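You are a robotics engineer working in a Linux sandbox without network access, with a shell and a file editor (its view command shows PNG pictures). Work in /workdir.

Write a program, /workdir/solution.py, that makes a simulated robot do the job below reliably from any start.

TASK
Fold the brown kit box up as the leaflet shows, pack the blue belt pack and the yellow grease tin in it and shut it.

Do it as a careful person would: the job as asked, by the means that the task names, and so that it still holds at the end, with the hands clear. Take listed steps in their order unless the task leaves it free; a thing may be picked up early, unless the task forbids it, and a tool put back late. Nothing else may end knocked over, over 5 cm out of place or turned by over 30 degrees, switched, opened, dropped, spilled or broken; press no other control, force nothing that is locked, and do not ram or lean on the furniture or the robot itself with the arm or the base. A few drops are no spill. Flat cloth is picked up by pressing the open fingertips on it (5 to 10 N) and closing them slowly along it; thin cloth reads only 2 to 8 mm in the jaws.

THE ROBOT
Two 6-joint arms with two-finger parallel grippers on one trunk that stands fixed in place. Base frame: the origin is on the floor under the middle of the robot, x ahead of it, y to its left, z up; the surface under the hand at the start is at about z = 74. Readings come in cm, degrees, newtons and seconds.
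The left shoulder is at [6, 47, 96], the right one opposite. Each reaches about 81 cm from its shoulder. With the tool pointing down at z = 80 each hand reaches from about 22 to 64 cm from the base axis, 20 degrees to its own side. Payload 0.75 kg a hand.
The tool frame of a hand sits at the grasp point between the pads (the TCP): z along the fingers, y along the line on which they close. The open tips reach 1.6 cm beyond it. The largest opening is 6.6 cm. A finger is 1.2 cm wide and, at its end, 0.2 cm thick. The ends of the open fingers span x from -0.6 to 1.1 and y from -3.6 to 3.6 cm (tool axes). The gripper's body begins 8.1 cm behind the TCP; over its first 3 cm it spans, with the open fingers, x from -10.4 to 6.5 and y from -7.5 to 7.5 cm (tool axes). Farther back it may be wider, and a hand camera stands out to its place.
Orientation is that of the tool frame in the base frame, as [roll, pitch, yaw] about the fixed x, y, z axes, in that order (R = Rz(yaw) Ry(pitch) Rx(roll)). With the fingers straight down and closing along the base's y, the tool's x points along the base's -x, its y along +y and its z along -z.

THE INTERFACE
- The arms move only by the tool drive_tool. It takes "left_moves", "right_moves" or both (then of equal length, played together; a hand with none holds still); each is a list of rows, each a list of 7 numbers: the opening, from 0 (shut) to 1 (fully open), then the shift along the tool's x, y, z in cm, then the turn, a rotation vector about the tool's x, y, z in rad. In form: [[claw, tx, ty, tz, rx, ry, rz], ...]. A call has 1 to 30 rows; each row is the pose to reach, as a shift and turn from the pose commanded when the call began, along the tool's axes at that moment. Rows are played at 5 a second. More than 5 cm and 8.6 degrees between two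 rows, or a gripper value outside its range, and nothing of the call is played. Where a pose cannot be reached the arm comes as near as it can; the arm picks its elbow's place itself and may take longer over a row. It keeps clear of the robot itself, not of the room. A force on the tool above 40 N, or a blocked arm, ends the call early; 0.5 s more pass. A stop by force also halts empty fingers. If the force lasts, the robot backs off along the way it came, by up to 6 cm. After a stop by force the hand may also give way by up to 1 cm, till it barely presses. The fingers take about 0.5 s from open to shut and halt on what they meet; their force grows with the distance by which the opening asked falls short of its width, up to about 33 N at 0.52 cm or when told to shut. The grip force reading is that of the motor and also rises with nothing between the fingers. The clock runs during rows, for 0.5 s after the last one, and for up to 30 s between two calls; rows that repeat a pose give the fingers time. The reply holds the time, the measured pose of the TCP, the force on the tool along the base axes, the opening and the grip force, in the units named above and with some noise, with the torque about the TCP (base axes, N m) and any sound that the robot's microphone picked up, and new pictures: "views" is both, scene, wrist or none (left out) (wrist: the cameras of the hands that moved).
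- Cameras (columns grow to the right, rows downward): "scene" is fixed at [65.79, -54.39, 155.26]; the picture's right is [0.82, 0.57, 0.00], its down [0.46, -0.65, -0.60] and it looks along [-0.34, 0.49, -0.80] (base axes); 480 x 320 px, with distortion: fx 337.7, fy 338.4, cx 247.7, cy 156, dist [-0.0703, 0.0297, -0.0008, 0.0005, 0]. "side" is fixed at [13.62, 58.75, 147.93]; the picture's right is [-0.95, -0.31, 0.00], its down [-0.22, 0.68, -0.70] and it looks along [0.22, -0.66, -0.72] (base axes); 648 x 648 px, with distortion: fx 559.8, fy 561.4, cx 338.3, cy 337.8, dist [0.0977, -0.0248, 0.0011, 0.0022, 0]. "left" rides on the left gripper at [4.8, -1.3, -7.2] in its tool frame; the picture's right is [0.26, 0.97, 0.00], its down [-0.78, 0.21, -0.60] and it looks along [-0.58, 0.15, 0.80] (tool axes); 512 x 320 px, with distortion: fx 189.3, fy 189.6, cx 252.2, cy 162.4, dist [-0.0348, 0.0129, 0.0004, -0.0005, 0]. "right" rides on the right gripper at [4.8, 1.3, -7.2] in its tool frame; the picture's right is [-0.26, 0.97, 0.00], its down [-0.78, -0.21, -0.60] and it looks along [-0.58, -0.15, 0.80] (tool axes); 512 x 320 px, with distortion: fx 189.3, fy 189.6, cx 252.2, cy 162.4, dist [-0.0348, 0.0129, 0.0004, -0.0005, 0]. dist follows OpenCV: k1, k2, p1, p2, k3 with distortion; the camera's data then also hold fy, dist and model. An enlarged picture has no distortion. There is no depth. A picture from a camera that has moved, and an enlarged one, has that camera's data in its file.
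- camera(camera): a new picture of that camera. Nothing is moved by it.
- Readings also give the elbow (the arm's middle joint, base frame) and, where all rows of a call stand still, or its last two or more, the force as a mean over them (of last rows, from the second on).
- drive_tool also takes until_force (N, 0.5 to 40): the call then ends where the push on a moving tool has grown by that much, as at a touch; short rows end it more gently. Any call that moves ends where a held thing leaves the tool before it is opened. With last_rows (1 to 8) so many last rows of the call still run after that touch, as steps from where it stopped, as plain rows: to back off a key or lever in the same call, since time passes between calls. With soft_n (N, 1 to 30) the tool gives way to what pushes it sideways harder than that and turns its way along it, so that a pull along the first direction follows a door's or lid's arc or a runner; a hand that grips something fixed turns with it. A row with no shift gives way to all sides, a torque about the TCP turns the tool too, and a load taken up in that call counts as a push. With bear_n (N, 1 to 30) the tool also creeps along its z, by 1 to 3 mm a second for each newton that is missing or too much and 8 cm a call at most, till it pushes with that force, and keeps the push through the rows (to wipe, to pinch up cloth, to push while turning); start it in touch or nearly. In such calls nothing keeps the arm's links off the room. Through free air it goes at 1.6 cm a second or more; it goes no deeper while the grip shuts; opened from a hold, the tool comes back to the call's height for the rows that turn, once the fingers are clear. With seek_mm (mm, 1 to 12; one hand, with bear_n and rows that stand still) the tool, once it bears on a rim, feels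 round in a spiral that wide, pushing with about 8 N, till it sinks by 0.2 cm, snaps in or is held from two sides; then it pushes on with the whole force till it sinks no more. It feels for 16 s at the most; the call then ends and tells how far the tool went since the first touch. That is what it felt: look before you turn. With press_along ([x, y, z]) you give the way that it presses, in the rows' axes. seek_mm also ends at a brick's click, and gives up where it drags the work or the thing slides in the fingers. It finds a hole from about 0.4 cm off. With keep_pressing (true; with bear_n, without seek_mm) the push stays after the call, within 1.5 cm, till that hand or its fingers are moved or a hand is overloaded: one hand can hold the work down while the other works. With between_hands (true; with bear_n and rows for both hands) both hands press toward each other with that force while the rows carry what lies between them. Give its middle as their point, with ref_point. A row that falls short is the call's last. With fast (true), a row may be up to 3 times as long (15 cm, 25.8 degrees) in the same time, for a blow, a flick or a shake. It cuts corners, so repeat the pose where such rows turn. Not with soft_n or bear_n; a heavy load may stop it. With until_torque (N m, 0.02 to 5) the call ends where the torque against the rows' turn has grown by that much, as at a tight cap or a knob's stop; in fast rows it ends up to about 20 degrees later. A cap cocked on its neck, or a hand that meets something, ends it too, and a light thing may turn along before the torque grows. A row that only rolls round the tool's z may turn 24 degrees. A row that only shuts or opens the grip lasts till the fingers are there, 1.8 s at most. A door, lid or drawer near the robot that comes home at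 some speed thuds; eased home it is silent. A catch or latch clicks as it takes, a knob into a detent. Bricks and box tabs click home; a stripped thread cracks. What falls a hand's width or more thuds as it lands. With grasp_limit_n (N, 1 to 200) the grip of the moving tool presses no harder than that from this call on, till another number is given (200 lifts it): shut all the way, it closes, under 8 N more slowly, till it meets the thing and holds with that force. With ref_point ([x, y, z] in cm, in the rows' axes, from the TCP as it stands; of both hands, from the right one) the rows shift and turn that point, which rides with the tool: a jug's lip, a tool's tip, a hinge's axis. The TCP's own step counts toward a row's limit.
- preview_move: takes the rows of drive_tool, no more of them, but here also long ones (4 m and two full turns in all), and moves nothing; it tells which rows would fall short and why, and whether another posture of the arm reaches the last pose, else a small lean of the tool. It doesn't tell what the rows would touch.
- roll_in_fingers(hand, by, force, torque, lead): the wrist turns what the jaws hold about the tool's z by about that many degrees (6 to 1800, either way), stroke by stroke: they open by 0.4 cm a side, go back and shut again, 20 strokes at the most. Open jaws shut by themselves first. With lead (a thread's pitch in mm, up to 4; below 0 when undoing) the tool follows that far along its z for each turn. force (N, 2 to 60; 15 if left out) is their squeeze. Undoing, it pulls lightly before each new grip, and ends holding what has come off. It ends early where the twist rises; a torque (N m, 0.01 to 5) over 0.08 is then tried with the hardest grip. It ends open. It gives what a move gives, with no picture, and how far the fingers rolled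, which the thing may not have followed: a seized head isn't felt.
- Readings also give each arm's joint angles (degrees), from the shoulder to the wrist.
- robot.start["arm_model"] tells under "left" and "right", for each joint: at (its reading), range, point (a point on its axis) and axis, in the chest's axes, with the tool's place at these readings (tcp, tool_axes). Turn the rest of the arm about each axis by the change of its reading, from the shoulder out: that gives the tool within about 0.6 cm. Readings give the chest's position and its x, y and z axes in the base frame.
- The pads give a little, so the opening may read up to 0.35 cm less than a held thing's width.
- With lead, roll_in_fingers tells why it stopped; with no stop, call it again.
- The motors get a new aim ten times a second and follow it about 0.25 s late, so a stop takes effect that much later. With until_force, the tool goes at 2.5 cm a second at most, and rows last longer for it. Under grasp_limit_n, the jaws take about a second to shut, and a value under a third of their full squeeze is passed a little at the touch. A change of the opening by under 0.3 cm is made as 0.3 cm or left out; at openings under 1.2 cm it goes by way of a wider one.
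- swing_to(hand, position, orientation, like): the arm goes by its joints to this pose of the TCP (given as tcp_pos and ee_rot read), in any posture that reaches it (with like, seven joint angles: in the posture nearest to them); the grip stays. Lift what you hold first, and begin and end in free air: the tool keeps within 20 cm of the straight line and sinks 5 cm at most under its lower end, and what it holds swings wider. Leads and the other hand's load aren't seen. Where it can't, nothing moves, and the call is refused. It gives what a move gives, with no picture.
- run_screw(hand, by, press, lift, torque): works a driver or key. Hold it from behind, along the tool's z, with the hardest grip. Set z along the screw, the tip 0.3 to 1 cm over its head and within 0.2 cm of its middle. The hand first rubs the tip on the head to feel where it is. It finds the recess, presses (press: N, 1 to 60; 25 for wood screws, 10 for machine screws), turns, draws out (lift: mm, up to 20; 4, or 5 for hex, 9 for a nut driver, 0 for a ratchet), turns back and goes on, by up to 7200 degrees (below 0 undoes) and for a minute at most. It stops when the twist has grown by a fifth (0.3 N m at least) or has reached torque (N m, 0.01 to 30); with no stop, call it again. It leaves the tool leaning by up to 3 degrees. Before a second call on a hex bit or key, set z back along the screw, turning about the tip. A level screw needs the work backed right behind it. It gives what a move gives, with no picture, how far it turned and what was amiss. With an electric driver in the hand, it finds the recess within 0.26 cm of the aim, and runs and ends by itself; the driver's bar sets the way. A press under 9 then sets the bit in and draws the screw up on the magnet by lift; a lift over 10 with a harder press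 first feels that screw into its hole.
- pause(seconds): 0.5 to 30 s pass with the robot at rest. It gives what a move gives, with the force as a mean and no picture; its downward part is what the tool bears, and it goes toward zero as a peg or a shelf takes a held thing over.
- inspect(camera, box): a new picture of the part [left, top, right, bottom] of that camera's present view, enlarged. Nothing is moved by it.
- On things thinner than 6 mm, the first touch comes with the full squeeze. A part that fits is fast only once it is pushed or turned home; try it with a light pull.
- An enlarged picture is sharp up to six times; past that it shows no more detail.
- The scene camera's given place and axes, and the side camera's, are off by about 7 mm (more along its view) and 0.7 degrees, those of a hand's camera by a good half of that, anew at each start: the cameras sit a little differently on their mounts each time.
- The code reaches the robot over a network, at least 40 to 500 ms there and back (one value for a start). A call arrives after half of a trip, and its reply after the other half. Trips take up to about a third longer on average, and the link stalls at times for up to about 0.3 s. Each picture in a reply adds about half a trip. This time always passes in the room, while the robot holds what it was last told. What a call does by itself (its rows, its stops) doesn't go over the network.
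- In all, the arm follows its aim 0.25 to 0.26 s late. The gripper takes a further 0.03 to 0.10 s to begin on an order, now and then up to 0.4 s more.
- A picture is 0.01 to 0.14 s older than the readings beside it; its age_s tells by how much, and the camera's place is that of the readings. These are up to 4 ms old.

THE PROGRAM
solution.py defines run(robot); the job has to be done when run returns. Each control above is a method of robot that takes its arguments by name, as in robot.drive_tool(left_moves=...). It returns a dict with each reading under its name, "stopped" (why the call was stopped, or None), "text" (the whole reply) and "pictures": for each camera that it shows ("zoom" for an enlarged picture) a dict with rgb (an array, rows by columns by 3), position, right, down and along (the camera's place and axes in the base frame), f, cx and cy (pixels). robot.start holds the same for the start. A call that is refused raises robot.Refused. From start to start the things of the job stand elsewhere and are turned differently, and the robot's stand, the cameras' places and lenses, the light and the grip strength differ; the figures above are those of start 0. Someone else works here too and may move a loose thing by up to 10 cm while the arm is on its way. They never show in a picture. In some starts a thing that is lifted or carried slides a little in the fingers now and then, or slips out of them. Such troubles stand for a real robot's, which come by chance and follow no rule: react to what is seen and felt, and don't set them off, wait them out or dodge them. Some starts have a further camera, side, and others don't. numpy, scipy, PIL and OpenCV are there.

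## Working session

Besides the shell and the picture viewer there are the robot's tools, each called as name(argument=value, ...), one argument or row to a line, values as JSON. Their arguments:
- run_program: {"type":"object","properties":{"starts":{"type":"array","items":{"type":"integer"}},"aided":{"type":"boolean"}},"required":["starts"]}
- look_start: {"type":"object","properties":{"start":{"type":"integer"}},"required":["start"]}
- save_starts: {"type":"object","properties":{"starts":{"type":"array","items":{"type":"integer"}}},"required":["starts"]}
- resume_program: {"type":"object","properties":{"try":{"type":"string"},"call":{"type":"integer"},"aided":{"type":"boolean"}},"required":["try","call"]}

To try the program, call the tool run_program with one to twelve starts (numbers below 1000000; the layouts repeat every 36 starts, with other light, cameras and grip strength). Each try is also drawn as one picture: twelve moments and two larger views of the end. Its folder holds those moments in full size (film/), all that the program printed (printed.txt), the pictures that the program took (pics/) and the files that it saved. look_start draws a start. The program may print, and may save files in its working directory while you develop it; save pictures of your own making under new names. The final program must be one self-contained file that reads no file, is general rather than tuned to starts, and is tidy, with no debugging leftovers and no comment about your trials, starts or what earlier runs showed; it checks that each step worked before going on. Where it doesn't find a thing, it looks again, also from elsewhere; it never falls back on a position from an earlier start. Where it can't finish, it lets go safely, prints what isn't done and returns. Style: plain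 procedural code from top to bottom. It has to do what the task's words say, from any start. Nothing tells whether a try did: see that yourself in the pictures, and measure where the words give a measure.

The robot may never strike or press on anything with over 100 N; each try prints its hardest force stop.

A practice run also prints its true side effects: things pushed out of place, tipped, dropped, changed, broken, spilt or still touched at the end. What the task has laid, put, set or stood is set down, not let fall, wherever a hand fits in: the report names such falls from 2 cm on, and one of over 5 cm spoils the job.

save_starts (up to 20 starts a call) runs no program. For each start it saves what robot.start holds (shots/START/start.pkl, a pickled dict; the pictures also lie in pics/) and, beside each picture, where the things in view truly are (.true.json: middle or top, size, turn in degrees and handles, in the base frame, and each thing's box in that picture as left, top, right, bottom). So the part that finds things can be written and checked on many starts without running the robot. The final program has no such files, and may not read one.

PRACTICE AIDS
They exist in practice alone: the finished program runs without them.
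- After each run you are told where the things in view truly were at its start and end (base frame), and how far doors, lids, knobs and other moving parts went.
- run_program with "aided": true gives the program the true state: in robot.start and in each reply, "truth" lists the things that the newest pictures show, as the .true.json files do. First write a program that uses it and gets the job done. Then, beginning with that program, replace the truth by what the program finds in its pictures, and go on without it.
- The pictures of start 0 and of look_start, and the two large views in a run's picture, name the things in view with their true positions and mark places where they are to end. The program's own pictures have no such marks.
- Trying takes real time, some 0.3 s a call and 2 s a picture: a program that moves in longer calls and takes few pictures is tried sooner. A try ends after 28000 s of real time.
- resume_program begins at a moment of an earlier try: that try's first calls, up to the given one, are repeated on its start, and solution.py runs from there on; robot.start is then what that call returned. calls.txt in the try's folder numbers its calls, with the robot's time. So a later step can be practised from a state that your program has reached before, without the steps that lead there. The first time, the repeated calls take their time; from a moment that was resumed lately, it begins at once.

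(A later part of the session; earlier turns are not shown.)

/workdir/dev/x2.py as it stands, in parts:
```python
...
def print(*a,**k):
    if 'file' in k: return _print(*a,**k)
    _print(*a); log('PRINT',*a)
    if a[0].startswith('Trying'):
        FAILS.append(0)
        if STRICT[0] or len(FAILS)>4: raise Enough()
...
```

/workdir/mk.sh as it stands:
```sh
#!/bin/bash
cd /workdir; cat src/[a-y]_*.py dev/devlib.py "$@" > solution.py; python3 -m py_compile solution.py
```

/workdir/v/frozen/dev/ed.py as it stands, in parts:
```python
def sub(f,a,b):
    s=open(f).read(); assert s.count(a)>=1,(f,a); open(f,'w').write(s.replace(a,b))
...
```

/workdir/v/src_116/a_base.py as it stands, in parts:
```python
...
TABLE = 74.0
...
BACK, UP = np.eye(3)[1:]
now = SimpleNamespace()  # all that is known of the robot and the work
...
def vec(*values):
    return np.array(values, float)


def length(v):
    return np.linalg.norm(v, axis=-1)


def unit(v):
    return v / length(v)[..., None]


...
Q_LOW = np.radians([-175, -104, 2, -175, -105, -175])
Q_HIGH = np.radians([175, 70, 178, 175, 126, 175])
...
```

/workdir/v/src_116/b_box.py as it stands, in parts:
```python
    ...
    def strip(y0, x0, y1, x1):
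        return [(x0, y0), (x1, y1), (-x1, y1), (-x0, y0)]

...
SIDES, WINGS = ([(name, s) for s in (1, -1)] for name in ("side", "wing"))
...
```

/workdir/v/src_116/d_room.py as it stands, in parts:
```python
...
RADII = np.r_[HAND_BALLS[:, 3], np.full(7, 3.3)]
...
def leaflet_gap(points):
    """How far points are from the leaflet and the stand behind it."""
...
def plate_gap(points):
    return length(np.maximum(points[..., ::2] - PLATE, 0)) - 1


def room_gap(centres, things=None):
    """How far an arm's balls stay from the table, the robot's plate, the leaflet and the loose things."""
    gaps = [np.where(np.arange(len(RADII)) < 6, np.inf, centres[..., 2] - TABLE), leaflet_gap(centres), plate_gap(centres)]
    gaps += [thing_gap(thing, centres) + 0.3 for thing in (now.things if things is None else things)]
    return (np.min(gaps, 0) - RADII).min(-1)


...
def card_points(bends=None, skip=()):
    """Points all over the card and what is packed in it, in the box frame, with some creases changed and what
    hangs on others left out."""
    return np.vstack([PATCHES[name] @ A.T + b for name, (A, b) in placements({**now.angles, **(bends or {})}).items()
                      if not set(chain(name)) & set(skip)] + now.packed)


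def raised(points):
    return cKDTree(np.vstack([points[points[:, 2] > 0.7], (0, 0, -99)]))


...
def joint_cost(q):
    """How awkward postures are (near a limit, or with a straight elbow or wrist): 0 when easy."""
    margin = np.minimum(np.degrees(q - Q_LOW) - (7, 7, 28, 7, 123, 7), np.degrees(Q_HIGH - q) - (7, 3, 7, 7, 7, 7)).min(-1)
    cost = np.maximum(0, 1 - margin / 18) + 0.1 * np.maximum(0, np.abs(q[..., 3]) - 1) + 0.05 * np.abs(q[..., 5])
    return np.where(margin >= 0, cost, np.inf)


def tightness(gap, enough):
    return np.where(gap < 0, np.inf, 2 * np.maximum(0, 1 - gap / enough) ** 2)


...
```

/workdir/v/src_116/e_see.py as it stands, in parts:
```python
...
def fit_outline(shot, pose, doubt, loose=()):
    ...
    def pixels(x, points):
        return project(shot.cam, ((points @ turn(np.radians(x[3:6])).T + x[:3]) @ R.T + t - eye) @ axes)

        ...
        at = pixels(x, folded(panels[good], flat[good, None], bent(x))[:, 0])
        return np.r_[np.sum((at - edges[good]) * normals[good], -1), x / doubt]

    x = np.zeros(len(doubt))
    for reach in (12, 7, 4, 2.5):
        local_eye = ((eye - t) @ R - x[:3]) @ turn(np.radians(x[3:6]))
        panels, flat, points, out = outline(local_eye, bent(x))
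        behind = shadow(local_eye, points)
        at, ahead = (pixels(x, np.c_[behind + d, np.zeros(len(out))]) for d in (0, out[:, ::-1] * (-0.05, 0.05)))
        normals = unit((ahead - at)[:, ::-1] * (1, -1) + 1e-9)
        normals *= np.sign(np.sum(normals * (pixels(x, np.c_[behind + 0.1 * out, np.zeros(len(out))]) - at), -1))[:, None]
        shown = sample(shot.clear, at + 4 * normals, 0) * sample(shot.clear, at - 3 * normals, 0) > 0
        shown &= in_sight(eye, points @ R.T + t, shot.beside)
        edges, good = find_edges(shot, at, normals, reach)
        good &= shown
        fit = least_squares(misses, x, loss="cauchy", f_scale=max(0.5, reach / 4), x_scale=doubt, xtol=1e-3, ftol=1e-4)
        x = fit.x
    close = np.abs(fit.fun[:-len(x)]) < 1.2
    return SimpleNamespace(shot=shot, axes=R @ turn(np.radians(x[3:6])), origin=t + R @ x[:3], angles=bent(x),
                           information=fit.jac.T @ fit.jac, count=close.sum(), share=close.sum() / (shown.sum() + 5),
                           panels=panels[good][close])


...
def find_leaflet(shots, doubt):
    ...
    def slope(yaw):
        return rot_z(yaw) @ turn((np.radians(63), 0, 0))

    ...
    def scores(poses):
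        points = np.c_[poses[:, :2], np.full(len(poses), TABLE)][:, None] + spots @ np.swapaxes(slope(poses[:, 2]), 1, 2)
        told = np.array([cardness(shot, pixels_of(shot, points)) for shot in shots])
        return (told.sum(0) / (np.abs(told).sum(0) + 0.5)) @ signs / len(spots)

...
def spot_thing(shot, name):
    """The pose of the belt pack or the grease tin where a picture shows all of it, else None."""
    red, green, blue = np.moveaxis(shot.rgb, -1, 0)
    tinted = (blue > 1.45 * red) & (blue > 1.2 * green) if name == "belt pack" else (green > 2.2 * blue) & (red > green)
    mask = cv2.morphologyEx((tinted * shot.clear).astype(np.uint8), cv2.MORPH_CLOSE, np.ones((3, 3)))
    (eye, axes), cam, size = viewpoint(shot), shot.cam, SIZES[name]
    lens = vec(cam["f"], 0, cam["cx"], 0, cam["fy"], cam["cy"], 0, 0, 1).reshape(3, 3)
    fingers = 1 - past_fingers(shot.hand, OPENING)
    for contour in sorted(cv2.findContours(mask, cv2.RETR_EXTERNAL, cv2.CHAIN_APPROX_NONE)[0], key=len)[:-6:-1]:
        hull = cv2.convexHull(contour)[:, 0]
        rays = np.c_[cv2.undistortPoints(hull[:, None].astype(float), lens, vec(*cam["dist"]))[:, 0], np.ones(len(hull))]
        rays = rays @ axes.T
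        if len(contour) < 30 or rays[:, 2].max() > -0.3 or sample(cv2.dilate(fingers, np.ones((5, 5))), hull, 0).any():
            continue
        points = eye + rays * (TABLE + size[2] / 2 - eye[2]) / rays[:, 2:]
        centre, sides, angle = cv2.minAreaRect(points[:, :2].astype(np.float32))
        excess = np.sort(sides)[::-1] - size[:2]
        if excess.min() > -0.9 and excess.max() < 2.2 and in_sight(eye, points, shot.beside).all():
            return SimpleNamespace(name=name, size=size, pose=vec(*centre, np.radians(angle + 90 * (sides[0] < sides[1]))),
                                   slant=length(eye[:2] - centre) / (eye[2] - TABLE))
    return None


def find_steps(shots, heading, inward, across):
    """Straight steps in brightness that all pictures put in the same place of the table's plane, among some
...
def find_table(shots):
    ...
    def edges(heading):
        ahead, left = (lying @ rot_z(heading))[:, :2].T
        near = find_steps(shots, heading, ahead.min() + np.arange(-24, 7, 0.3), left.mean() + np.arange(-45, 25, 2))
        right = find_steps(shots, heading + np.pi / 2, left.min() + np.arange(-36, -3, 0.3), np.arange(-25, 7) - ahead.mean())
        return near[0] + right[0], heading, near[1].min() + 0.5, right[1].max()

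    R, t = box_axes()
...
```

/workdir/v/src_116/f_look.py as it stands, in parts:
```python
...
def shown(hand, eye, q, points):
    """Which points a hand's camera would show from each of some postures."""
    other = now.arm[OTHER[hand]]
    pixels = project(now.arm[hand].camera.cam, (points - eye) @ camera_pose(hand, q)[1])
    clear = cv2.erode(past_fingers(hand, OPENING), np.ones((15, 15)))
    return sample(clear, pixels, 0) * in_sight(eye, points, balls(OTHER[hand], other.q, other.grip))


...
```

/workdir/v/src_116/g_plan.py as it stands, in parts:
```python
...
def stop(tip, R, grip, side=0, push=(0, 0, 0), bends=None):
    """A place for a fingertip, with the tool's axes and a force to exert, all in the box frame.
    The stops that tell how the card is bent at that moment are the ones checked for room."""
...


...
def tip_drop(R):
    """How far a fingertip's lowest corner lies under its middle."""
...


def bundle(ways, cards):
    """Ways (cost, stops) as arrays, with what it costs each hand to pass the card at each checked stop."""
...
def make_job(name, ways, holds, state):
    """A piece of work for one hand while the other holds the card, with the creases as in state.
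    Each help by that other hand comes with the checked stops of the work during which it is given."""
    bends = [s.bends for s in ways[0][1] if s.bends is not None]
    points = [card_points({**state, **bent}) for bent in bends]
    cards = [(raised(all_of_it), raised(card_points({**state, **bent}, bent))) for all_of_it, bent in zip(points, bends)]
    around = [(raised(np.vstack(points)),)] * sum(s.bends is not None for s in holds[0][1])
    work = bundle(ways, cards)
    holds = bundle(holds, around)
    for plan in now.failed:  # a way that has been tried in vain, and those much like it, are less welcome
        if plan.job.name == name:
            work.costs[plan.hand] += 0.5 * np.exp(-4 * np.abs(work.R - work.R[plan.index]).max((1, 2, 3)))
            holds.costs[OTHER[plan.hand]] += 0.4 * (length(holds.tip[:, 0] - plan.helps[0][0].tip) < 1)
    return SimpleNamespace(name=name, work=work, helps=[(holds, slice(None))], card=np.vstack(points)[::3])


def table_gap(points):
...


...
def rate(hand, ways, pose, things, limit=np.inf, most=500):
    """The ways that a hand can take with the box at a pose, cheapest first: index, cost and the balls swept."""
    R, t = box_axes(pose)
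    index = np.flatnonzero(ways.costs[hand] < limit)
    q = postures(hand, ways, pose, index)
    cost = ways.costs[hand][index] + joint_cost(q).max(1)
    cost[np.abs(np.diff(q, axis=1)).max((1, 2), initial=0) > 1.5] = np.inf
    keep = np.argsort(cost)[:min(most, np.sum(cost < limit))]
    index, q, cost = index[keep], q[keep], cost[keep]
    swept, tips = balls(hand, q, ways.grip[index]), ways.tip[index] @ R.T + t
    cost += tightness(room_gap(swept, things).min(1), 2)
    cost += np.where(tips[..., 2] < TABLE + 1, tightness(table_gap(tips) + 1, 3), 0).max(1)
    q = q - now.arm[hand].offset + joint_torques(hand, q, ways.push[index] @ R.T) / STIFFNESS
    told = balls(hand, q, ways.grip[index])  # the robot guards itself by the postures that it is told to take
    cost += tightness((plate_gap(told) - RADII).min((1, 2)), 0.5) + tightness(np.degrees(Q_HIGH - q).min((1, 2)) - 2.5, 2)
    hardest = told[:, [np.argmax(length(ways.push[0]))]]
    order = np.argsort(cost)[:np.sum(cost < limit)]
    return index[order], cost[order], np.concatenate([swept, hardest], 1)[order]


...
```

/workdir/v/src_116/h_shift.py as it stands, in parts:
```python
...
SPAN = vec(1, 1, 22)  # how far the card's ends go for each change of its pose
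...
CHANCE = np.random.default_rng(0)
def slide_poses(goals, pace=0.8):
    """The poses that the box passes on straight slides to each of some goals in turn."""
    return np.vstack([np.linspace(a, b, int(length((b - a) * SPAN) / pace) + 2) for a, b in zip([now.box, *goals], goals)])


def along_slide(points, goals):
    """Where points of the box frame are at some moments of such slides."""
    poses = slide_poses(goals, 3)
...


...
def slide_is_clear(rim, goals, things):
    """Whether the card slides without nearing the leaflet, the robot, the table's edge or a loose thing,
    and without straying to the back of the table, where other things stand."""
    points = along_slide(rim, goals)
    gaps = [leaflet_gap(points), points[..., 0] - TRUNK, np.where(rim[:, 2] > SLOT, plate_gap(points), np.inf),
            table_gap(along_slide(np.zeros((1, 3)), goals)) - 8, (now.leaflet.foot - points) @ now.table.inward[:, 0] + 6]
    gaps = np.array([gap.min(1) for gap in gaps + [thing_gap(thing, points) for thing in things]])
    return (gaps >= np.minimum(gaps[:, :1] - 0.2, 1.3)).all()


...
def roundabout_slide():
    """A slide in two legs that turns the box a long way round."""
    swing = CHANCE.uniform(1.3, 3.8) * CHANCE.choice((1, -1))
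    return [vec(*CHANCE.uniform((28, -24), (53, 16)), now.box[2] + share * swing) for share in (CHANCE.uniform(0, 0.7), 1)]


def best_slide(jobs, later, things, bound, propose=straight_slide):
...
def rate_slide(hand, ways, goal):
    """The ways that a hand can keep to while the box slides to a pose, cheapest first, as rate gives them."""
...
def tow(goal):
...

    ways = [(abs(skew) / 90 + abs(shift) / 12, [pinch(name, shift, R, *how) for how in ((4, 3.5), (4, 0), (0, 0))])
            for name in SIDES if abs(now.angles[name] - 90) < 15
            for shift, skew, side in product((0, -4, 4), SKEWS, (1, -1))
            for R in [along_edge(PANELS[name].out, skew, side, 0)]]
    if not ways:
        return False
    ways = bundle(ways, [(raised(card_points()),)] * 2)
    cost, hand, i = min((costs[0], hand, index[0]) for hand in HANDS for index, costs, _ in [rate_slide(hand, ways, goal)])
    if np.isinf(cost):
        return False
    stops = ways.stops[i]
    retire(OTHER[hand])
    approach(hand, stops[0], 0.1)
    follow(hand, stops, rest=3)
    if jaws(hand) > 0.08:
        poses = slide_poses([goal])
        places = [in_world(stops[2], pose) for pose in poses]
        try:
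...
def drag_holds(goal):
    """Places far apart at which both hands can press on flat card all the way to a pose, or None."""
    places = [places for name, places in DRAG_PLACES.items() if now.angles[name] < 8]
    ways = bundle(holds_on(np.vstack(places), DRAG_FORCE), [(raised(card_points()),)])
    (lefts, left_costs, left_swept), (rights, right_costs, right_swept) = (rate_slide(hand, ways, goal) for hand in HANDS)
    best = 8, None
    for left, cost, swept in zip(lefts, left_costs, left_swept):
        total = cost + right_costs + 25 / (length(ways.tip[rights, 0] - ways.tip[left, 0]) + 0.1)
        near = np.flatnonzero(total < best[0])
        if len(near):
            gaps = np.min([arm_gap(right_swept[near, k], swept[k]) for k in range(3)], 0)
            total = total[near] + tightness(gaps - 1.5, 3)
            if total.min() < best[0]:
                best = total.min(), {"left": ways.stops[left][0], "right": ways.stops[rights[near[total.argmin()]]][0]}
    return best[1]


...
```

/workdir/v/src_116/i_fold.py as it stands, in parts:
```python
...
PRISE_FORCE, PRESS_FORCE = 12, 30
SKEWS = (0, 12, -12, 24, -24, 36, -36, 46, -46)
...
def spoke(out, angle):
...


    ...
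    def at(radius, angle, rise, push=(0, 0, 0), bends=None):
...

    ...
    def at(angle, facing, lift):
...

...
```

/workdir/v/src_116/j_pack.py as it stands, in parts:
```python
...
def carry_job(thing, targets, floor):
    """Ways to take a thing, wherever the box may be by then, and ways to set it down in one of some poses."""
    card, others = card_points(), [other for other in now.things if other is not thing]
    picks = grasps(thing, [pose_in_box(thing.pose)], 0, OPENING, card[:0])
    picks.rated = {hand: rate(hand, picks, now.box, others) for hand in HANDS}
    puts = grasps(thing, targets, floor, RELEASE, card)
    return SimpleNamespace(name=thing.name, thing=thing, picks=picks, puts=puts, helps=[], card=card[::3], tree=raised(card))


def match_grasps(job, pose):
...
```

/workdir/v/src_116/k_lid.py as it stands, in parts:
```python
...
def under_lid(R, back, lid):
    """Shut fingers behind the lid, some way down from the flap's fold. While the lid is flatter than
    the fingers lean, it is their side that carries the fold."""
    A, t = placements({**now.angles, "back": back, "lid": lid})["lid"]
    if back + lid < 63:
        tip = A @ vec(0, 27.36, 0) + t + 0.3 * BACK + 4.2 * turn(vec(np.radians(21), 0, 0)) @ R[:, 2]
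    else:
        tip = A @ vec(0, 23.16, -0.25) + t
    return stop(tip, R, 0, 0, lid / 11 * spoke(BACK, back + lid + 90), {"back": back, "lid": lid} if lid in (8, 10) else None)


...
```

```bash
cd /workdir && cat src/i_fold.py
```

```text
# ---------------------------------------------------------------- raising walls, wings and the flap

PRISE_FORCE, PRESS_FORCE = 12, 30
SKEWS = (0, 12, -12, 24, -24, 36, -36, 46, -46)
# For each kind of panel: how far it is bent, with what force at the most, and the angle at which it then rests.
FOLDS = {"side": (170, 22, 90), "wing": (172, 15, 92), "flap": (136, 9, 75), "top": (120, 0, 0)}


def along_edge(out, skew, side, lean):
    """Axes for a hand whose fingers close across an edge, with the finger on one side outermost:
    tilted along the edge by skew, and outward by lean."""
    skew, lean = np.radians([skew, lean])
    down = -np.sin(lean) * out - np.cos(lean) * UP
    return frame(np.cos(skew) * down + np.sin(skew) * vec(-out[1], out[0], 0),
                 side * (np.cos(lean) * out - np.sin(lean) * UP))


def spoke(out, angle):
    return out * np.cos(np.radians(angle)) + UP * np.sin(np.radians(angle))


def hinge(name):
    """The foot of a crease's middle, the way out from it, and how far out the edge lies that it is lifted by."""
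    panel = PANELS["inner" if name == "top" else name]
    return panel.pivot * (1, 1, 0), panel.out, ((panel.outline - panel.pivot[:2]) @ panel.out[:2]).max()


def prise_stops(name, shift, R, side):
    """The outer finger comes down on the table and slides against a flat panel's edge."""
    root, out, width = hinge(name)
    root = root + shift * PANELS[name].axis + UP * tip_drop(R)
    return [stop(root + out * (width + 0.8) + 0.3 * UP, R, 1, side, bends={}),
            stop(root + out * (width + 0.8), R, 1, side, -2.5 * UP),
            stop(root + out * width, R, 1, side, -6 * out - 2 * UP),
            stop(root + width * spoke(out, 20), R, 1, side, -PRISE_FORCE * out, {name: 20}),
            stop(root + width * spoke(out, 60), R, 1, side, bends={name: 60})]


def crease_stops(name, shift, R, side):
    """The outer finger gets under a lifted panel and turns it well past upright, since card springs back."""
    def at(radius, angle, rise, push=(0, 0, 0), bends=None):
        return stop(root + radius * spoke(out, angle) + UP * rise, R, 1, side, push, bends)

    (root, out, width), most = hinge(name), FOLDS[kind(name)][0]
    root = root + shift * PANELS[name].axis + UP * tip_drop(R)
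    stops = [at(width + 0.9, 0, 0.35, bends={name: 20})]
    stops += [at(width, a, -1.4, -3 * out, {name: a} if a == 90 else None) for a in range(20, 91, 14)]
    stops += [at(width - 1.4, a, 0.4 * np.sin(np.radians(a - 90)), a / 30 * spoke(out, a + 90), {name: a} if a == most else None)
              for a in np.linspace(90, most, 6)[1:]]
    return stops + [at(width, most - 25, 0.6), at(width, min(115, most - 25), 2.2, bends={name: 90})]


def panel_job(name, state):
    out = PANELS[name].out
    shifts = -out[0] * vec(1, 3) if name in WINGS else (0, -3, 3)
    ways = [(abs(skew) / 90 + abs(shift) / 15 + (lean > 7) * 0.15 + (second != 10) * 0.2,
             prise_stops(name, shift, along_edge(out, skew, side, lean), side)
             + crease_stops(name, shift, along_edge(out, skew, side, second), side))
            for shift, skew, side, (lean, second) in product(shifts, SKEWS, (1, -1), ((7, 10), (7, 0), (14, 10), (14, 22)))]
    job = make_job(name, ways, holds_on(LID_PLACES if "lid" in chain(name) else FLOOR_PLACES), state)
    job.helps[0][0].push += PRISE_FORCE * out  # the hand that holds will push back as well
    return job


def prise_once(hand, name, stops, top, force):
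    """Press a fingertip against a panel's edge and lift it by friction; tell how high it got."""
    (_, out, width), R, side, holder = hinge(name), stops[0].R, stops[0].side, OTHER[hand]

    def at(angle, facing, lift):
        press = force * np.interp(facing, (45, 75), (1, 0.3))
        return stop(root + width * spoke(out, angle), R, 1, side,
                    lift * spoke(out, facing + 90) - press * spoke(out, 0.9 * facing))

    play({hand: line(hand, [in_world(s) for s in stops[:2]], 0.5)}, rest=0)
    play({hand: line(hand, [in_world(stops[2])], 0.5), holder: bearing(holder, 3 * out)})
    start, held = tip_at(hand, side) - width * out, tip_at(holder)
    root, angle = start, 0
    arc = [at(0, 0, -1)] + [at(a, a, a / 4) for a in (4, 8, 12)]
    for _ in range(9):
        counter = 0.75 * force * out * np.cos(np.radians(angle))
        play({hand: line(hand, [in_world(s) for s in arc], 0.6), holder: bearing(holder, counter)}, rest=0)
        here, root = tip_at(hand, side), start + out * np.clip((tip_at(holder) - held) @ out, -2, 0)
        along, high = (here - root) @ out, here[2] - root[2]
        if np.hypot(along, high) < width - 1:
            break
        angle = np.degrees(np.arctan2(high, along))
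        if angle > top - 4:
            break
        arc = [at(min(angle + ahead, top), angle + 0.7 * ahead, 3.5) for ahead in (5, 10, 15)]
    clear = stops[0].tip + 0.2 * out + UP * (high + 0.3)
    back = [in_world(stop(p, R, 1, side)) for p in (here + 0.3 * (clear - here), clear)]
    play({hand: line(hand, back), holder: bearing(holder)}, rest=0)
    return angle


def prise(plan, top):
    """Bring the hand to a panel's edge, and lift that if it lies flat; tell whether there is room under it."""
    lifted = sum(now.angles[name] for name in chain("inner" if plan.job.name == "top" else plan.job.name)) > 14
    approach(plan.hand, plan.stops[5 * lifted], 1.2)
    return lifted or any(prise_once(plan.hand, plan.job.name, plan.stops, top, PRISE_FORCE + more) > 0.65 * top
                         for more in (1, 4, 5))


def push_home(hand, s, most, near=0.3):
    """Push harder the way that a stop pushes, up to some force, till the finger has got near that stop."""
    arm, along = now.arm[hand], unit(s.push)
    while (s.tip - tip_at(hand, s.side)) @ along > near and length(arm.push) < most:
        play({hand: [step(arm.q, arm.grip, arm.push + 3 * way(*along))]}, rest=1)


def raise_panel(plan):
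    """Lift a panel, crease it, and see how it stands."""
    hand, name = plan.hand, plan.job.name
    _, force, resting = FOLDS[kind(name)]
    if prise(plan, 56):
        follow(hand, plan.stops[5:-2], 0.7)
        push_home(hand, plan.stops[-3], force)
        follow(hand, plan.stops[-2:], rest=0)
        now.angles.update({name: resting, **ears_of(name, -38)})
    look_at_box(name)


# ---------------------------------------------------------------- turning the ears in

def ear_stops(name, first, side):
    """Take an ear between the pads and turn it round its crease. As card springs back, the hand then comes down
    astride the ear and the side wall, and squeezes the one against the other."""
    def radial(angle):
        return vec(-s * np.sin(np.radians(angle)), end * np.cos(np.radians(angle)), 0)

    def pinch(angle, width, rise=0, push=0, bends=None):
        heading = np.clip(angle, 10, 105)
        across = radial(heading + 90)
        tip = root + 3.9 * radial(angle) + 0.6 * radial(heading) + UP * rise
        return stop(tip, frame(-UP, -side * across), width / OPENING, 0, push * across, bends)

    def astride(angle, rise=0, push=0, bends=None):
        tip = root + 3.8 * radial(angle) - 0.9 * radial(angle + 90) + (0.3 * s, 0, rise)
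        width = np.interp(angle, (100, 120, 135), (11, 9.7, 9.4)) - s * tip[0]
        return stop(tip, square, width / OPENING, -side, push * radial(angle + 90), bends)

    _, s, end = name
    root, square = vec(9.15 * s, 7.32 * end, 2.9), frame(-UP, vec(side * s, 0, 0))
    stops = [pinch(first, 5.5, 3.5, bends={}), pinch(first, 5.5, bends={name: first}), pinch(max(first, 10), 0)]
    stops += [pinch(max(a, first), 0, 0, 1.5, {name: a} if a in (50, 115) else None) for a in (25, 50, 75, 100, 115)]
    stops += [pinch(90, 0), pinch(68, 0), pinch(68, 2), pinch(68, 2, 3.5, bends={name: 68}),
              astride(40, 3.5), astride(40)]
    stops += [astride(a, 0, (a - 60) / 20) for a in (70, 90, 105, 120, 135, 150)]
    squeeze = stop(root + (-0.7 * s, -3.5 * end, 0), square, 0, bends={name: 160, ("side", s): 90})
    return stops + [squeeze, astride(135), astride(110), astride(80), astride(80, 3.5, bends={name: 90})]


def ear_job(name, state):
    return make_job(name, [(0, ear_stops(name, state[name], side)) for side in (1, -1)], holds_on(FLOOR_PLACES), state)


def turn_ear(plan):
    """Turn an ear in; unless the pads feel it both at first and at last, see where it is."""
    hand, name, stops = plan.hand, plan.job.name, plan.stops
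    approach(hand, stops[0], 0.1)
    follow(hand, stops[:3], rest=3)
    felt = jaws(hand) > 0.08
    if felt:
        follow(hand, stops[3:20], rest=0)
        follow(hand, stops[20:21], rest=6, squeeze=8)
        felt = 0.6 < jaws(hand) < 2.8
        follow(hand, stops[21:], rest=0)
    else:
        follow(hand, stops[1::-1], rest=0)
    now.angles[name] = 90 if felt else 50
    look_at_box(None if felt else name)


# ---------------------------------------------------------------- the front wall and its roll

def lift_stops(R):
    """Pinch the upright inner wall, and carry it round the front wall's crease and part of the way back."""
    def at(angle, width, push=0, rise=0, bend=None):
        tip = vec(0, -7.66, 3.9 + rise + tip_drop(R)) + 5.3 * spoke(-BACK, angle)
        return stop(tip, R, width / OPENING, 0, push * spoke(-BACK, angle + 90), bend and rolled(angle, bend))

    return ([at(0, 0, bend=90)] + [at(a, 0, 3) for a in (15, 30, 45, 60, 75)]
            + [at(90, 0, 4, bend=5), at(72, 0), at(55, 0), at(55, 2), at(55, 2, rise=3.5, bend=40)])


def lift_job(name, state):
    ways = [(abs(skew) / 90 + (lean > 7) * 0.15,
             prise_stops(name, 0, along_edge(-BACK, skew, side, lean), side)
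             + crease_stops(name, 0, along_edge(-BACK, skew, side, 5), side)[:-2]
             + lift_stops(along_edge(-BACK, skew, side, 0)))
            for skew, side, lean in product(SKEWS, (1, -1), (7, 14))]
    return make_job(name, ways, holds_on(FLOOR_PLACES), {**state, "front": 0})


def lift_front(plan):
    """Raise the front wall by its inner wall, so that it stays up enough for fingers to get under it."""
    hand, lifting = plan.hand, plan.stops[-11:]
    if prise(plan, 72):
        follow(hand, plan.stops[5:-11] + lifting[:1], 0.7, rest=3)
        now.angles.update(rolled(0, 60))
        if jaws(hand) > 0.08:
            follow(hand, lifting[1:], 0.7, rest=0)
            now.angles.update(rolled(40, 42))
        else:
            follow(hand, [stop(lifting[0].tip + UP * rise, lifting[0].R, 0.3) for rise in (0, 4)], rest=0)
    look_at_box("front")


def roll_stops(state, x, skew, side):
    """The inner finger bends the inner wall over, the outer one pushes the front wall upright, and only then is
    the inner wall rolled down behind the ears. In the end the double wall is loosely between the pads."""
    def at(y, z, width, lean=0, push=(0, 0), bends=None):
        R = along_edge(-BACK, skew, side, lean)
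        return stop((x, y, z + tip_drop(R)), R, width / OPENING, -side, (0, *push), bends)

    def on_wall(front, bend, width=6, off=0, bends=None):
        normal = spoke(-BACK, front + bend + 90)
        tip = vec(0, -7.66, 0) + 5.9 * spoke(-BACK, front) + 3 * spoke(-BACK, front + bend) - (0.15 + off) * normal
        return at(*tip[1:], width, 30, (0, 0) if off else 1.5 * normal[1:], bends)

    front, bend = (state["front"], state["top"] + state["inner"]) if state["front"] > 10 else (40, 40)
    stops = [on_wall(front, bend, off=1.8, bends=rolled(front, bend))]
    stops += [on_wall(*angles) for angles in np.linspace((front, bend), (62, 102), 4)[:3]] + [on_wall(62, 102, 4.2)]
    stops += [at(-6, 6.5, 4.2, 30, (1.5, -1.5)), at(-4.45, 6.5, 4.2, 30, (5, -1.5), rolled(90, 80))]
    stops += [at(-4.5, 6.3, 4.2, 28, (1, -1.5)), at(-4.35, 5.2, 4, 18, (0.5, -2)), at(-4.5, 4.2, 3.7, 8, (0, -2.5)),
              at(-4.9, 3.1, 3.3, 2, (-1, -2)), at(-5.4, 2.2, 2.9, 0, (-1.5, -1.5)), at(-5.3, 0.8, 3, push=(0, -2))]
    return stops + [at(-6.3, 0.7, 1.6, push=(-1, -2)), at(-6.95, 0.7, 0.75, push=(0, -1), bends=rolled(90, 180)),
                    at(-6.3, 0.8, 2.2), at(-6.3, 7, 2.2, bends=rolled(90, 180))]


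def roll_job(name, state):
    """While one hand holds the rolled wall, the other presses on its top. Its fingertips lie across the wall,
    level or lower inside, so that they bear on the inner wall; with more skew they would dig into the card."""
    ways = [(abs(skew) / 60 + abs(x) / 20, roll_stops(state, x, skew, side))
            for x, skew, side in product((0, 4, -4), SKEWS[:5], (1, -1))]
    job = make_job(name, ways, holds_on(FLOOR_PLACES), state)
    presses = [(abs(skew) / 150 + (lean / 60) ** 2, [stop((x, -6.95, 5.7 + tip_drop(R)), R, 0, 0, -PRESS_FORCE * UP, {})])
               for x, skew, side, lean in product((-7, -4, 0, 4, 7), SKEWS[:7], (1, -1), (-4, -14, -26, -38))
               for R in [along_edge(-BACK, skew, side, lean) @ rot_z(np.pi / 2)]]
    shut = {**state, **rolled(90, 180)}
    job.helps.append((bundle(presses, [(raised(card_points(shut)), raised(card_points(shut, ["front", *SIDES])))]), [2, 3]))
    return job


def press_tabs(hand, stops, press):
    """Press on the rolled wall's top with the other hand, here and there across it and ever harder, while the jaws
    hold it loosely, till the tabs click home. The press stays on till the first hand has left."""
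    def bear(force, rest):
        most = length(now.arm[presser].push) + 35 - length(now.reading[presser + "_force"])
        follow(presser, [stop(tip, press.R, 0, 0, -min(force, most) * UP)], 0.5, rest=rest)

    presser = OTHER[hand]
    let_go(presser)
    approach(presser, press)
    outer_face = tip_at(hand, -stops[0].side)[1]
    for inward in (0.7, 0.4, 1.0, 0.15, 1.3):
        tip = vec(press.tip[0], outer_face + inward, press.tip[2])
        follow(presser, [stop(tip + 1.2 * UP, press.R, 0)], 0.5, rest=0)
        bear(6, 1)
        for force, width in ((20, 1.0), (27, 1.0), (31, 0.6), (31, 1.05), (35, 0.6), (35, 1.05)):
            if now.clicks < 2 and tip_at(presser)[2] > tip[2] - 0.85:
                play({hand: [step(now.arm[hand].q, width / OPENING)]}, rest=2)
                bear(force, 2)
        if now.clicks >= 2:
            bear(15, 0)
            follow(hand, stops[1:], rest=0)
            bear(32, 2)
        follow(presser, [stop(tip + rise * (UP - press.R[:, 2]), press.R, 0) for rise in (0.15, 1.6)], 0.6)
        if now.clicks >= 2:
            return


def roll_in(plan):
    """Push the front wall up till it is felt to meet the sides, roll the inner wall in and have it pressed home."""
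    hand, side = plan.hand, plan.stops[0].side
    approach(hand, plan.stops[0], 0.1)
    follow(hand, plan.stops[:7], 0.7, rest=2)
    aside = np.clip(tip_at(hand, -side)[1] + 7.8, -0.7, 0.7) * BACK
    stops = [stop(s.tip + aside, s.R, s.grip, side, s.push) for s in plan.stops[7:]]
    follow(hand, stops[:2], 0.7)
    for s in stops[2:6]:
        follow(hand, [s], 0.7)
        if tip_at(hand, side)[2] > s.tip[2] + 2:
            break
        push_home(hand, s, 10, 0.8)
    else:
        follow(hand, stops[6:8], 0.7, rest=3)
        now.angles.update(rolled(90, 180))
        press_tabs(hand, stops[7:], plan.helps[1][0])
    if now.clicks < 2:  # the inner wall springs back, and would hook a finger that went straight up
        x, _, z = tip_at(hand, side)
        way_out = ((-4.5, z), (-2.5, max(z, 2)), (-2, 6), (-4, 12))
        follow(hand, [stop((x, y, z), stops[5].R, 1 if y > -4.2 else 0.6, side) for y, z in way_out], rest=0)
        now.angles.update(rolled(50, 90))


def lock_front(plan):
    """The front wall is locked once both tabs have clicked home, whatever else happens."""
    now.clicks = 0
    try:
        roll_in(plan)
    finally:
        if now.clicks >= 2:
            now.locked = [name for name in PANELS if kind(name) in ("front", "top", "inner", "side")]
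            now.locked += [("ear", s, -1) for s in (1, -1)]
            now.angles.update(dict.fromkeys(now.locked, 90))
    look_at_box(None if now.locked else "front")
```

```bash
cd /workdir && awk 'length>120{print FILENAME":"FNR": "length}' src/*.py | wc -l; awk 'length>120{print FILENAME":"FNR": "length}' src/*.py | tr '\n' ' '; echo; ls runs | tail -50 | tr '\n' ' '; cat dev/ed.py; python3 -m pyflakes --version 2>&1 | head -1; grep -n "panels\b" src/*.py dev/*.py | grep -v "^src/b_box" | head -20
```

```text
20
src/d_room.py:52: 123 src/d_room.py:92: 123 src/e_see.py:255: 122 src/e_see.py:291: 121 src/e_see.py:315: 121 src/e_see.py:323: 123 src/e_see.py:348: 126 src/g_plan.py:54: 121 src/g_plan.py:88: 122 src/h_shift.py:14: 123 src/h_shift.py:32: 122 src/h_shift.py:45: 123 src/h_shift.py:103: 123 src/h_shift.py:126: 122 src/i_fold.py:49: 129 src/i_fold.py:60: 124 src/i_fold.py:238: 122 src/i_fold.py:242: 124 src/j_pack.py:33: 125 src/k_lid.py:34: 126 
081_start39 082_start39 083_start36 083_start37 083_start39 083_start58 084_start36 085_start36 086_start39 087_start36 088_start36 089_start36 090_start37 091_start37 092_start40 092_start41 092_start43 092_start45 093_start54 093_start63 093_start81 093_start83 094_start83 095_start83 096_start83 097_start83 098_start83 099_start63 100_start63 101_start83 102_start63 103_start83 104_start54 105_start81 106_start38 106_start49 106_start72 106_start94 107_start38 108_start38 109_start38 110_start38 111_start38 112_start49 113_start72 114_start94 115_start101 115_start113 115_start125 115_start135 def sub(f,a,b):
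    s=open(f).read(); assert s.count(a)>=1,(f,a); open(f,'w').write(s.replace(a,b))
def between(f,a,b,new):
    s=open(f).read(); i=s.index(a); j=s.index(b,i) if b else len(s); open(f,'w').write(s[:i]+new+s[j:])
python3.13: No module named pyflakes
src/e_see.py:98:    """Points along the panels' edges: their panel, and their place on both faces, twice a little apart."""
src/e_see.py:113:def folded(panels, points, angles):
src/e_see.py:114:    turns, shifts = (np.array(column)[panels] for column in zip(*placements(angles).values()))
src/e_see.py:245:        at = pixels(x, folded(panels[good], flat[good, None], bent(x))[:, 0])
src/e_see.py:251:        panels, flat, points, out = outline(local_eye, bent(x))
src/e_see.py:265:                           panels=panels[good][close])
```

```bash
cd /workdir && cat > dev/e116.py <<'EOF'
exec(open('dev/ed.py').read())
D,E,G,H,I,J,K=('src/%s.py'%n for n in 'd_room e_see g_plan h_shift i_fold j_pack k_lid'.split())
sub(D,'''    gaps = [np.where(np.arange(len(RADII)) < 6, np.inf, centres[..., 2] - TABLE), leaflet_gap(centres), plate_gap(centres)]
''','''    over_table = np.where(np.arange(len(RADII)) < 6, np.inf, centres[..., 2] - TABLE)
    gaps = [over_table, leaflet_gap(centres), plate_gap(centres)]
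''')
sub(D,'''    margin = np.minimum(np.degrees(q - Q_LOW) - (7, 7, 28, 7, 123, 7), np.degrees(Q_HIGH - q) - (7, 3, 7, 7, 7, 7)).min(-1)
''','''    margin = np.minimum(np.degrees(q - Q_LOW) - (7, 7, 28, 7, 123, 7),
                        np.degrees(Q_HIGH - q) - (7, 3, 7, 7, 7, 7)).min(-1)
''')
sub(E,'''        at, ahead = (pixels(x, np.c_[behind + d, np.zeros(len(out))]) for d in (0, out[:, ::-1] * (-0.05, 0.05)))
        normals = unit((ahead - at)[:, ::-1] * (1, -1) + 1e-9)
        normals *= np.sign(np.sum(normals * (pixels(x, np.c_[behind + 0.1 * out, np.zeros(len(out))]) - at), -1))[:, None]
''','''        at, ahead, outside = (pixels(x, np.c_[behind + d, np.zeros(len(out))])
                              for d in (0, out[:, ::-1] * (-0.05, 0.05), 0.1 * out))
        normals = unit((ahead - at)[:, ::-1] * (1, -1) + 1e-9)
        normals *= np.sign(np.sum(normals * (outside - at), -1))[:, None]
''')
sub(E,'''share=close.sum() / (shown.sum() + 5),
                           panels=panels[good][close])''','''share=close.sum() / (shown.sum() + 5))''')
sub(E,'''        points = np.c_[poses[:, :2], np.full(len(poses), TABLE)][:, None] + spots @ np.swapaxes(slope(poses[:, 2]), 1, 2)
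''','''        points = (poses * (1, 1, 0) + UP * TABLE)[:, None] + spots @ np.swapaxes(slope(poses[:, 2]), 1, 2)
''')
sub(E,'''        rays = np.c_[cv2.undistortPoints(hull[:, None].astype(float), lens, vec(*cam["dist"]))[:, 0], np.ones(len(hull))]
        rays = rays @ axes.T
''','''        slopes = cv2.undistortPoints(hull[:, None].astype(float), lens, vec(*cam["dist"]))[:, 0]
        rays = np.c_[slopes, np.ones(len(hull))] @ axes.T
''')
sub(E,'''            return SimpleNamespace(name=name, size=size, pose=vec(*centre, np.radians(angle + 90 * (sides[0] < sides[1]))),
                                   slant=length(eye[:2] - centre) / (eye[2] - TABLE))
''','''            pose = vec(*centre, np.radians(angle + 90 * (sides[0] < sides[1])))
            return SimpleNamespace(name=name, size=size, pose=pose, slant=length(eye[:2] - centre) / (eye[2] - TABLE))
''')
sub(E,'''        right = find_steps(shots, heading + np.pi / 2, left.min() + np.arange(-36, -3, 0.3), np.arange(-25, 7) - ahead.mean())
''','''        right = find_steps(shots, heading + np.pi / 2, left.min() + np.arange(-36, -3, 0.3),
                           np.arange(-25, 7) - ahead.mean())
''')
sub(G,'''    cards = [(raised(all_of_it), raised(card_points({**state, **bent}, bent))) for all_of_it, bent in zip(points, bends)]
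''','''    cards = [(raised(whole), raised(card_points({**state, **bent}, bent))) for whole, bent in zip(points, bends)]
''')
sub(G,'''    cost += tightness((plate_gap(told) - RADII).min((1, 2)), 0.5) + tightness(np.degrees(Q_HIGH - q).min((1, 2)) - 2.5, 2)
''','''    cost += tightness((plate_gap(told) - RADII).min((1, 2)), 0.5)
    cost += tightness(np.degrees(Q_HIGH - q).min((1, 2)) - 2.5, 2)
''')
sub(H,'''    return np.vstack([np.linspace(a, b, int(length((b - a) * SPAN) / pace) + 2) for a, b in zip([now.box, *goals], goals)])
''','''    return np.vstack([np.linspace(a, b, int(length((b - a) * SPAN) / pace) + 2)
                      for a, b in zip([now.box, *goals], goals)])
''')
sub(H,'''            table_gap(along_slide(np.zeros((1, 3)), goals)) - 8, (now.leaflet.foot - points) @ now.table.inward[:, 0] + 6]
''','''            table_gap(along_slide(np.zeros((1, 3)), goals)) - 8,
            (now.leaflet.foot - points) @ now.table.inward[:, 0] + 6]
''')
sub(H,'''    return [vec(*CHANCE.uniform((28, -24), (53, 16)), now.box[2] + share * swing) for share in (CHANCE.uniform(0, 0.7), 1)]
''','''    return [vec(*CHANCE.uniform((28, -24), (53, 16)), now.box[2] + share * swing)
            for share in (CHANCE.uniform(0, 0.7), 1)]
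''')
sub(H,'''    cost, hand, i = min((costs[0], hand, index[0]) for hand in HANDS for index, costs, _ in [rate_slide(hand, ways, goal)])
''','''    cost, hand, i = min((costs[0], hand, index[0])
                        for hand in HANDS for index, costs, _ in [rate_slide(hand, ways, goal)])
''')
sub(H,'''    (lefts, left_costs, left_swept), (rights, right_costs, right_swept) = (rate_slide(hand, ways, goal) for hand in HANDS)
    best = 8, None
    for left, cost, swept in zip(lefts, left_costs, left_swept):
''','''    rights, right_costs, right_swept = rate_slide("right", ways, goal)
    best = 8, None
    for left, cost, swept in zip(*rate_slide("left", ways, goal)):
''')
sub(I,'''    stops += [at(width - 1.4, a, 0.4 * np.sin(np.radians(a - 90)), a / 30 * spoke(out, a + 90), {name: a} if a == most else None)
''','''    stops += [at(width - 1.4, a, 0.4 * np.sin(np.radians(a - 90)), a / 30 * spoke(out, a + 90),
                 {name: a} if a == most else None)
''')
sub(I,'''    shifts = -out[0] * vec(1, 3) if name in WINGS else (0, -3, 3)
''','''    shifts = -out[0] * vec(1, 3) if name in WINGS else (0, -3, 3)
    leans = ((7, 10), (7, 0), (14, 10), (14, 22))  # for prising, and for creasing
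''')
sub(I,'''product(shifts, SKEWS, (1, -1), ((7, 10), (7, 0), (14, 10), (14, 22)))]''','''product(shifts, SKEWS, (1, -1), leans)]''')
sub(I,'''    presses = [(abs(skew) / 150 + (lean / 60) ** 2, [stop((x, -6.95, 5.7 + tip_drop(R)), R, 0, 0, -PRESS_FORCE * UP, {})])
''','''    presses = [(abs(skew) / 150 + (lean / 60) ** 2,
                [stop((x, -6.95, 5.7 + tip_drop(R)), R, 0, 0, -PRESS_FORCE * UP, {})])
''')
sub(I,'''    job.helps.append((bundle(presses, [(raised(card_points(shut)), raised(card_points(shut, ["front", *SIDES])))]), [2, 3]))
''','''    cards = raised(card_points(shut)), raised(card_points(shut, ["front", *SIDES]))
    job.helps.append((bundle(presses, [cards]), [2, 3]))
''')
sub(J,'''    return SimpleNamespace(name=thing.name, thing=thing, picks=picks, puts=puts, helps=[], card=card[::3], tree=raised(card))
''','''    return SimpleNamespace(name=thing.name, thing=thing, picks=picks, puts=puts, helps=[], card=card[::3],
                           tree=raised(card))
''')
sub(K,'''    return stop(tip, R, 0, 0, lid / 11 * spoke(BACK, back + lid + 90), {"back": back, "lid": lid} if lid in (8, 10) else None)
''','''    bends = {"back": back, "lid": lid} if lid in (8, 10) else None
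    return stop(tip, R, 0, 0, lid / 11 * spoke(BACK, back + lid + 90), bends)
''')
EOF
python3 dev/e116.py && awk 'length>120{print FILENAME":"FNR": "length}' src/*.py; tail -c 200 src/d_room.py | cat -A | tail -5; cat > dev/unused.py <<'EOF'
import ast,sys,glob,re
s=''.join(open(f).read() for f in sorted(glob.glob('src/[a-y]_*.py')))
t=ast.parse(s)
names=[n.id for n in ast.walk(t) if isinstance(n,ast.Name) and isinstance(n.ctx,ast.Load)]
top=[n.name for n in t.body if isinstance(n,(ast.FunctionDef,ast.ClassDef))]+[m.id for n in t.body if isinstance(n,ast.Assign) for m in ast.walk(n) if isinstance(m,ast.Name) and isinstance(m.ctx,ast.Store)]
top+=[a.asname or a.name for n in t.body if isinstance(n,(ast.Import,ast.ImportFrom)) for a in n.names]
print('unused top',[n for n in top if n not in names])
for f in ast.walk(t):
    if isinstance(f,ast.FunctionDef):
        used={n.id for n in ast.walk(f) if isinstance(n,ast.Name) and isinstance(n.ctx,ast.Load)}
        st={n.id for n in ast.walk(f) if isinstance(n,ast.Name) and isinstance(n.ctx,ast.Store)}|{a.arg for a in f.args.args}
        u=[x for x in st if x not in used and x!='_']
        if u: print(f.name,u)
attrs_store={k.arg for n in ast.walk(t) if isinstance(n,ast.Call) and getattr(n.func,'id','')=='SimpleNamespace' for k in n.keywords}|{n.attr for n in ast.walk(t) if isinstance(n,ast.Attribute) and isinstance(n.ctx,ast.Store)}
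attrs_load={n.attr for n in ast.walk(t) if isinstance(n,ast.Attribute) and isinstance(n.ctx,ast.Load)}
print('unused attrs',attrs_store-attrs_load)
print('bad blank runs',len(re.findall(r'\n\n\n\n',s)), len(s.split('\n')))
EOF
python3 dev/unused.py
```

```text
    let_go(hand)$
    if np.abs(now.arm[hand].q - rest_joints(hand)).max() > 0.1:$
        travel(hand, rest_joints(hand), 1)$
$
$
unused top ['run']
pack_job ['state']
unused attrs {None}
bad blank runs 1 2259
```

```bash
cd /workdir && python3 - <<'EOF'
s=open('src/d_room.py').read().rstrip('\n')+'\n\n'
open('src/d_room.py','w').write(s)
import glob,re
for f in sorted(glob.glob('src/*.py')):
    t=open(f).read()
    print(f,repr(t[:3]),repr(t[-4:]),[t[:m.start()].count('\n') for m in re.finditer('\n\n\n\n',t)])
EOF
grep -h "Stopped, since\|stays where\|Refused\|Traceback" runs/0[6-9]*/printed.txt runs/1*/printed.txt 2>/dev/null | cut -c1-150 | sort | uniq -c | sort -rn | head -20; grep -h "^Trying" runs/09*/printed.txt runs/1*/printed.txt | sed 's/[0-9.]\+/N/g' | cut -c1-150 | sort | uniq -c | sort -rn | head -20
```

```text
src/a_base.py '"""' ')\n\n\n' []
src/b_box.py '# -' 'R\n\n\n' []
src/c_move.py '# -' 'h\n\n\n' []
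src/d_room.py '# -' '1)\n\n' []
src/e_see.py '\n# ' 'r))\n' []
src/f_look.py '\n# ' 't")\n' []
src/g_plan.py '\n# ' '< 1\n' []
src/h_shift.py '\n# ' 'x()\n' []
src/i_fold.py '\n# ' 't")\n' []
src/j_pack.py '\n# ' 'ng]\n' []
src/k_lid.py '\n# ' '"])\n' []
src/l_run.py '\n# ' 'e))\n' []
      8 Trying again, since a hand was out of reach, approached as far as the arm can: row N (row N: the arm would meet the robot's body; short by N cm and N 
      4 Trying again, since there is no room to work on the grease tin
      4 Trying again, since the belt pack can't be found
      4 Trying again, since a hand was stopped in row N (left hand): the force on the tool passed its limit at N N (the readings are from after the stop); the
      2 Trying again, since there is no room to work on the lid
      2 Trying again, since a hand was stopped in row N (left hand): the arm was blocked; the commanded pose is now the measured one
      1 Trying again, since the left arm was held up on its way
      1 Trying again, since a hand was stopped in row N (right hand): the force on the tool passed its limit at N N (the readings are from after the stop); th
```

```bash
cd /workdir && python3 - <<'EOF'
import glob
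fs=sorted(glob.glob('src/[a-y]_*.py'))
for f in fs:
    t=open(f).read().strip('\n')
    open(f,'w').write(t+('\n' if f==fs[-1] else '\n\n\n'))
EOF
python3 dev/unused.py; ./mk.sh dev/x2.py && cat sm.sh tx.sh
```

```text
unused top ['run']
pack_job ['state']
unused attrs {None}
bad blank runs 0 2265
#!/bin/bash
# summary of the last batch: only what went wrong, the carries, and the end
cd /workdir; n=${1:-$(ls runs | tail -1 | cut -c1-3)}; for d in runs/${n}_*; do echo "== $d tows $(grep -c ' tow ' $d/log.txt) drags $(grep -c ' drag ' $d/log.txt) max $(grep ' PLAN ' $d/log.txt | awk '{print $5,$3}' | sort -n | tail -1)"; grep 'FAIL\|read_box\|PRINT\|END\|Error\|CARRY.*False\|prise [0-3]' $d/log.txt | sed 's/(the readings.*//; s/a hand was //; s/the force on the tool passed its limit at//' | cut -c1-${2:-150}; done
#!/bin/bash
# tx.sh run t0 t1 [keys]: per-call angles and forces
python3 - "$@" <<'P'
import sys,re
run,a,b=sys.argv[1],float(sys.argv[2]),float(sys.argv[3]); keys=(sys.argv[4] if len(sys.argv)>4 else 'BW LID FL LW RW').split()
for l in open(f'/workdir/runs/{run}/texts.txt'):
    t=float(l.split()[0])
    if a<=t<=b and 'swing_to' not in l:
        n=re.search(r"'left': (\d+), 'right': (\d+)",l).groups(); F=re.findall(r'\], \[([^\]]*)\]\)',l)
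        st=re.findall(r'stopped in row \d+ \(\w+ hand\)|heard: [a-z, ]+|out of reach',l)
        print('%.0f'%t,'/'.join(n),*[w for w in l.split() if w.split('=')[0] in keys and '=' in w],'|',*['(%s)'%','.join('%.0f'%float(x) for x in f.split(',')) for f in F],*st)
P
```

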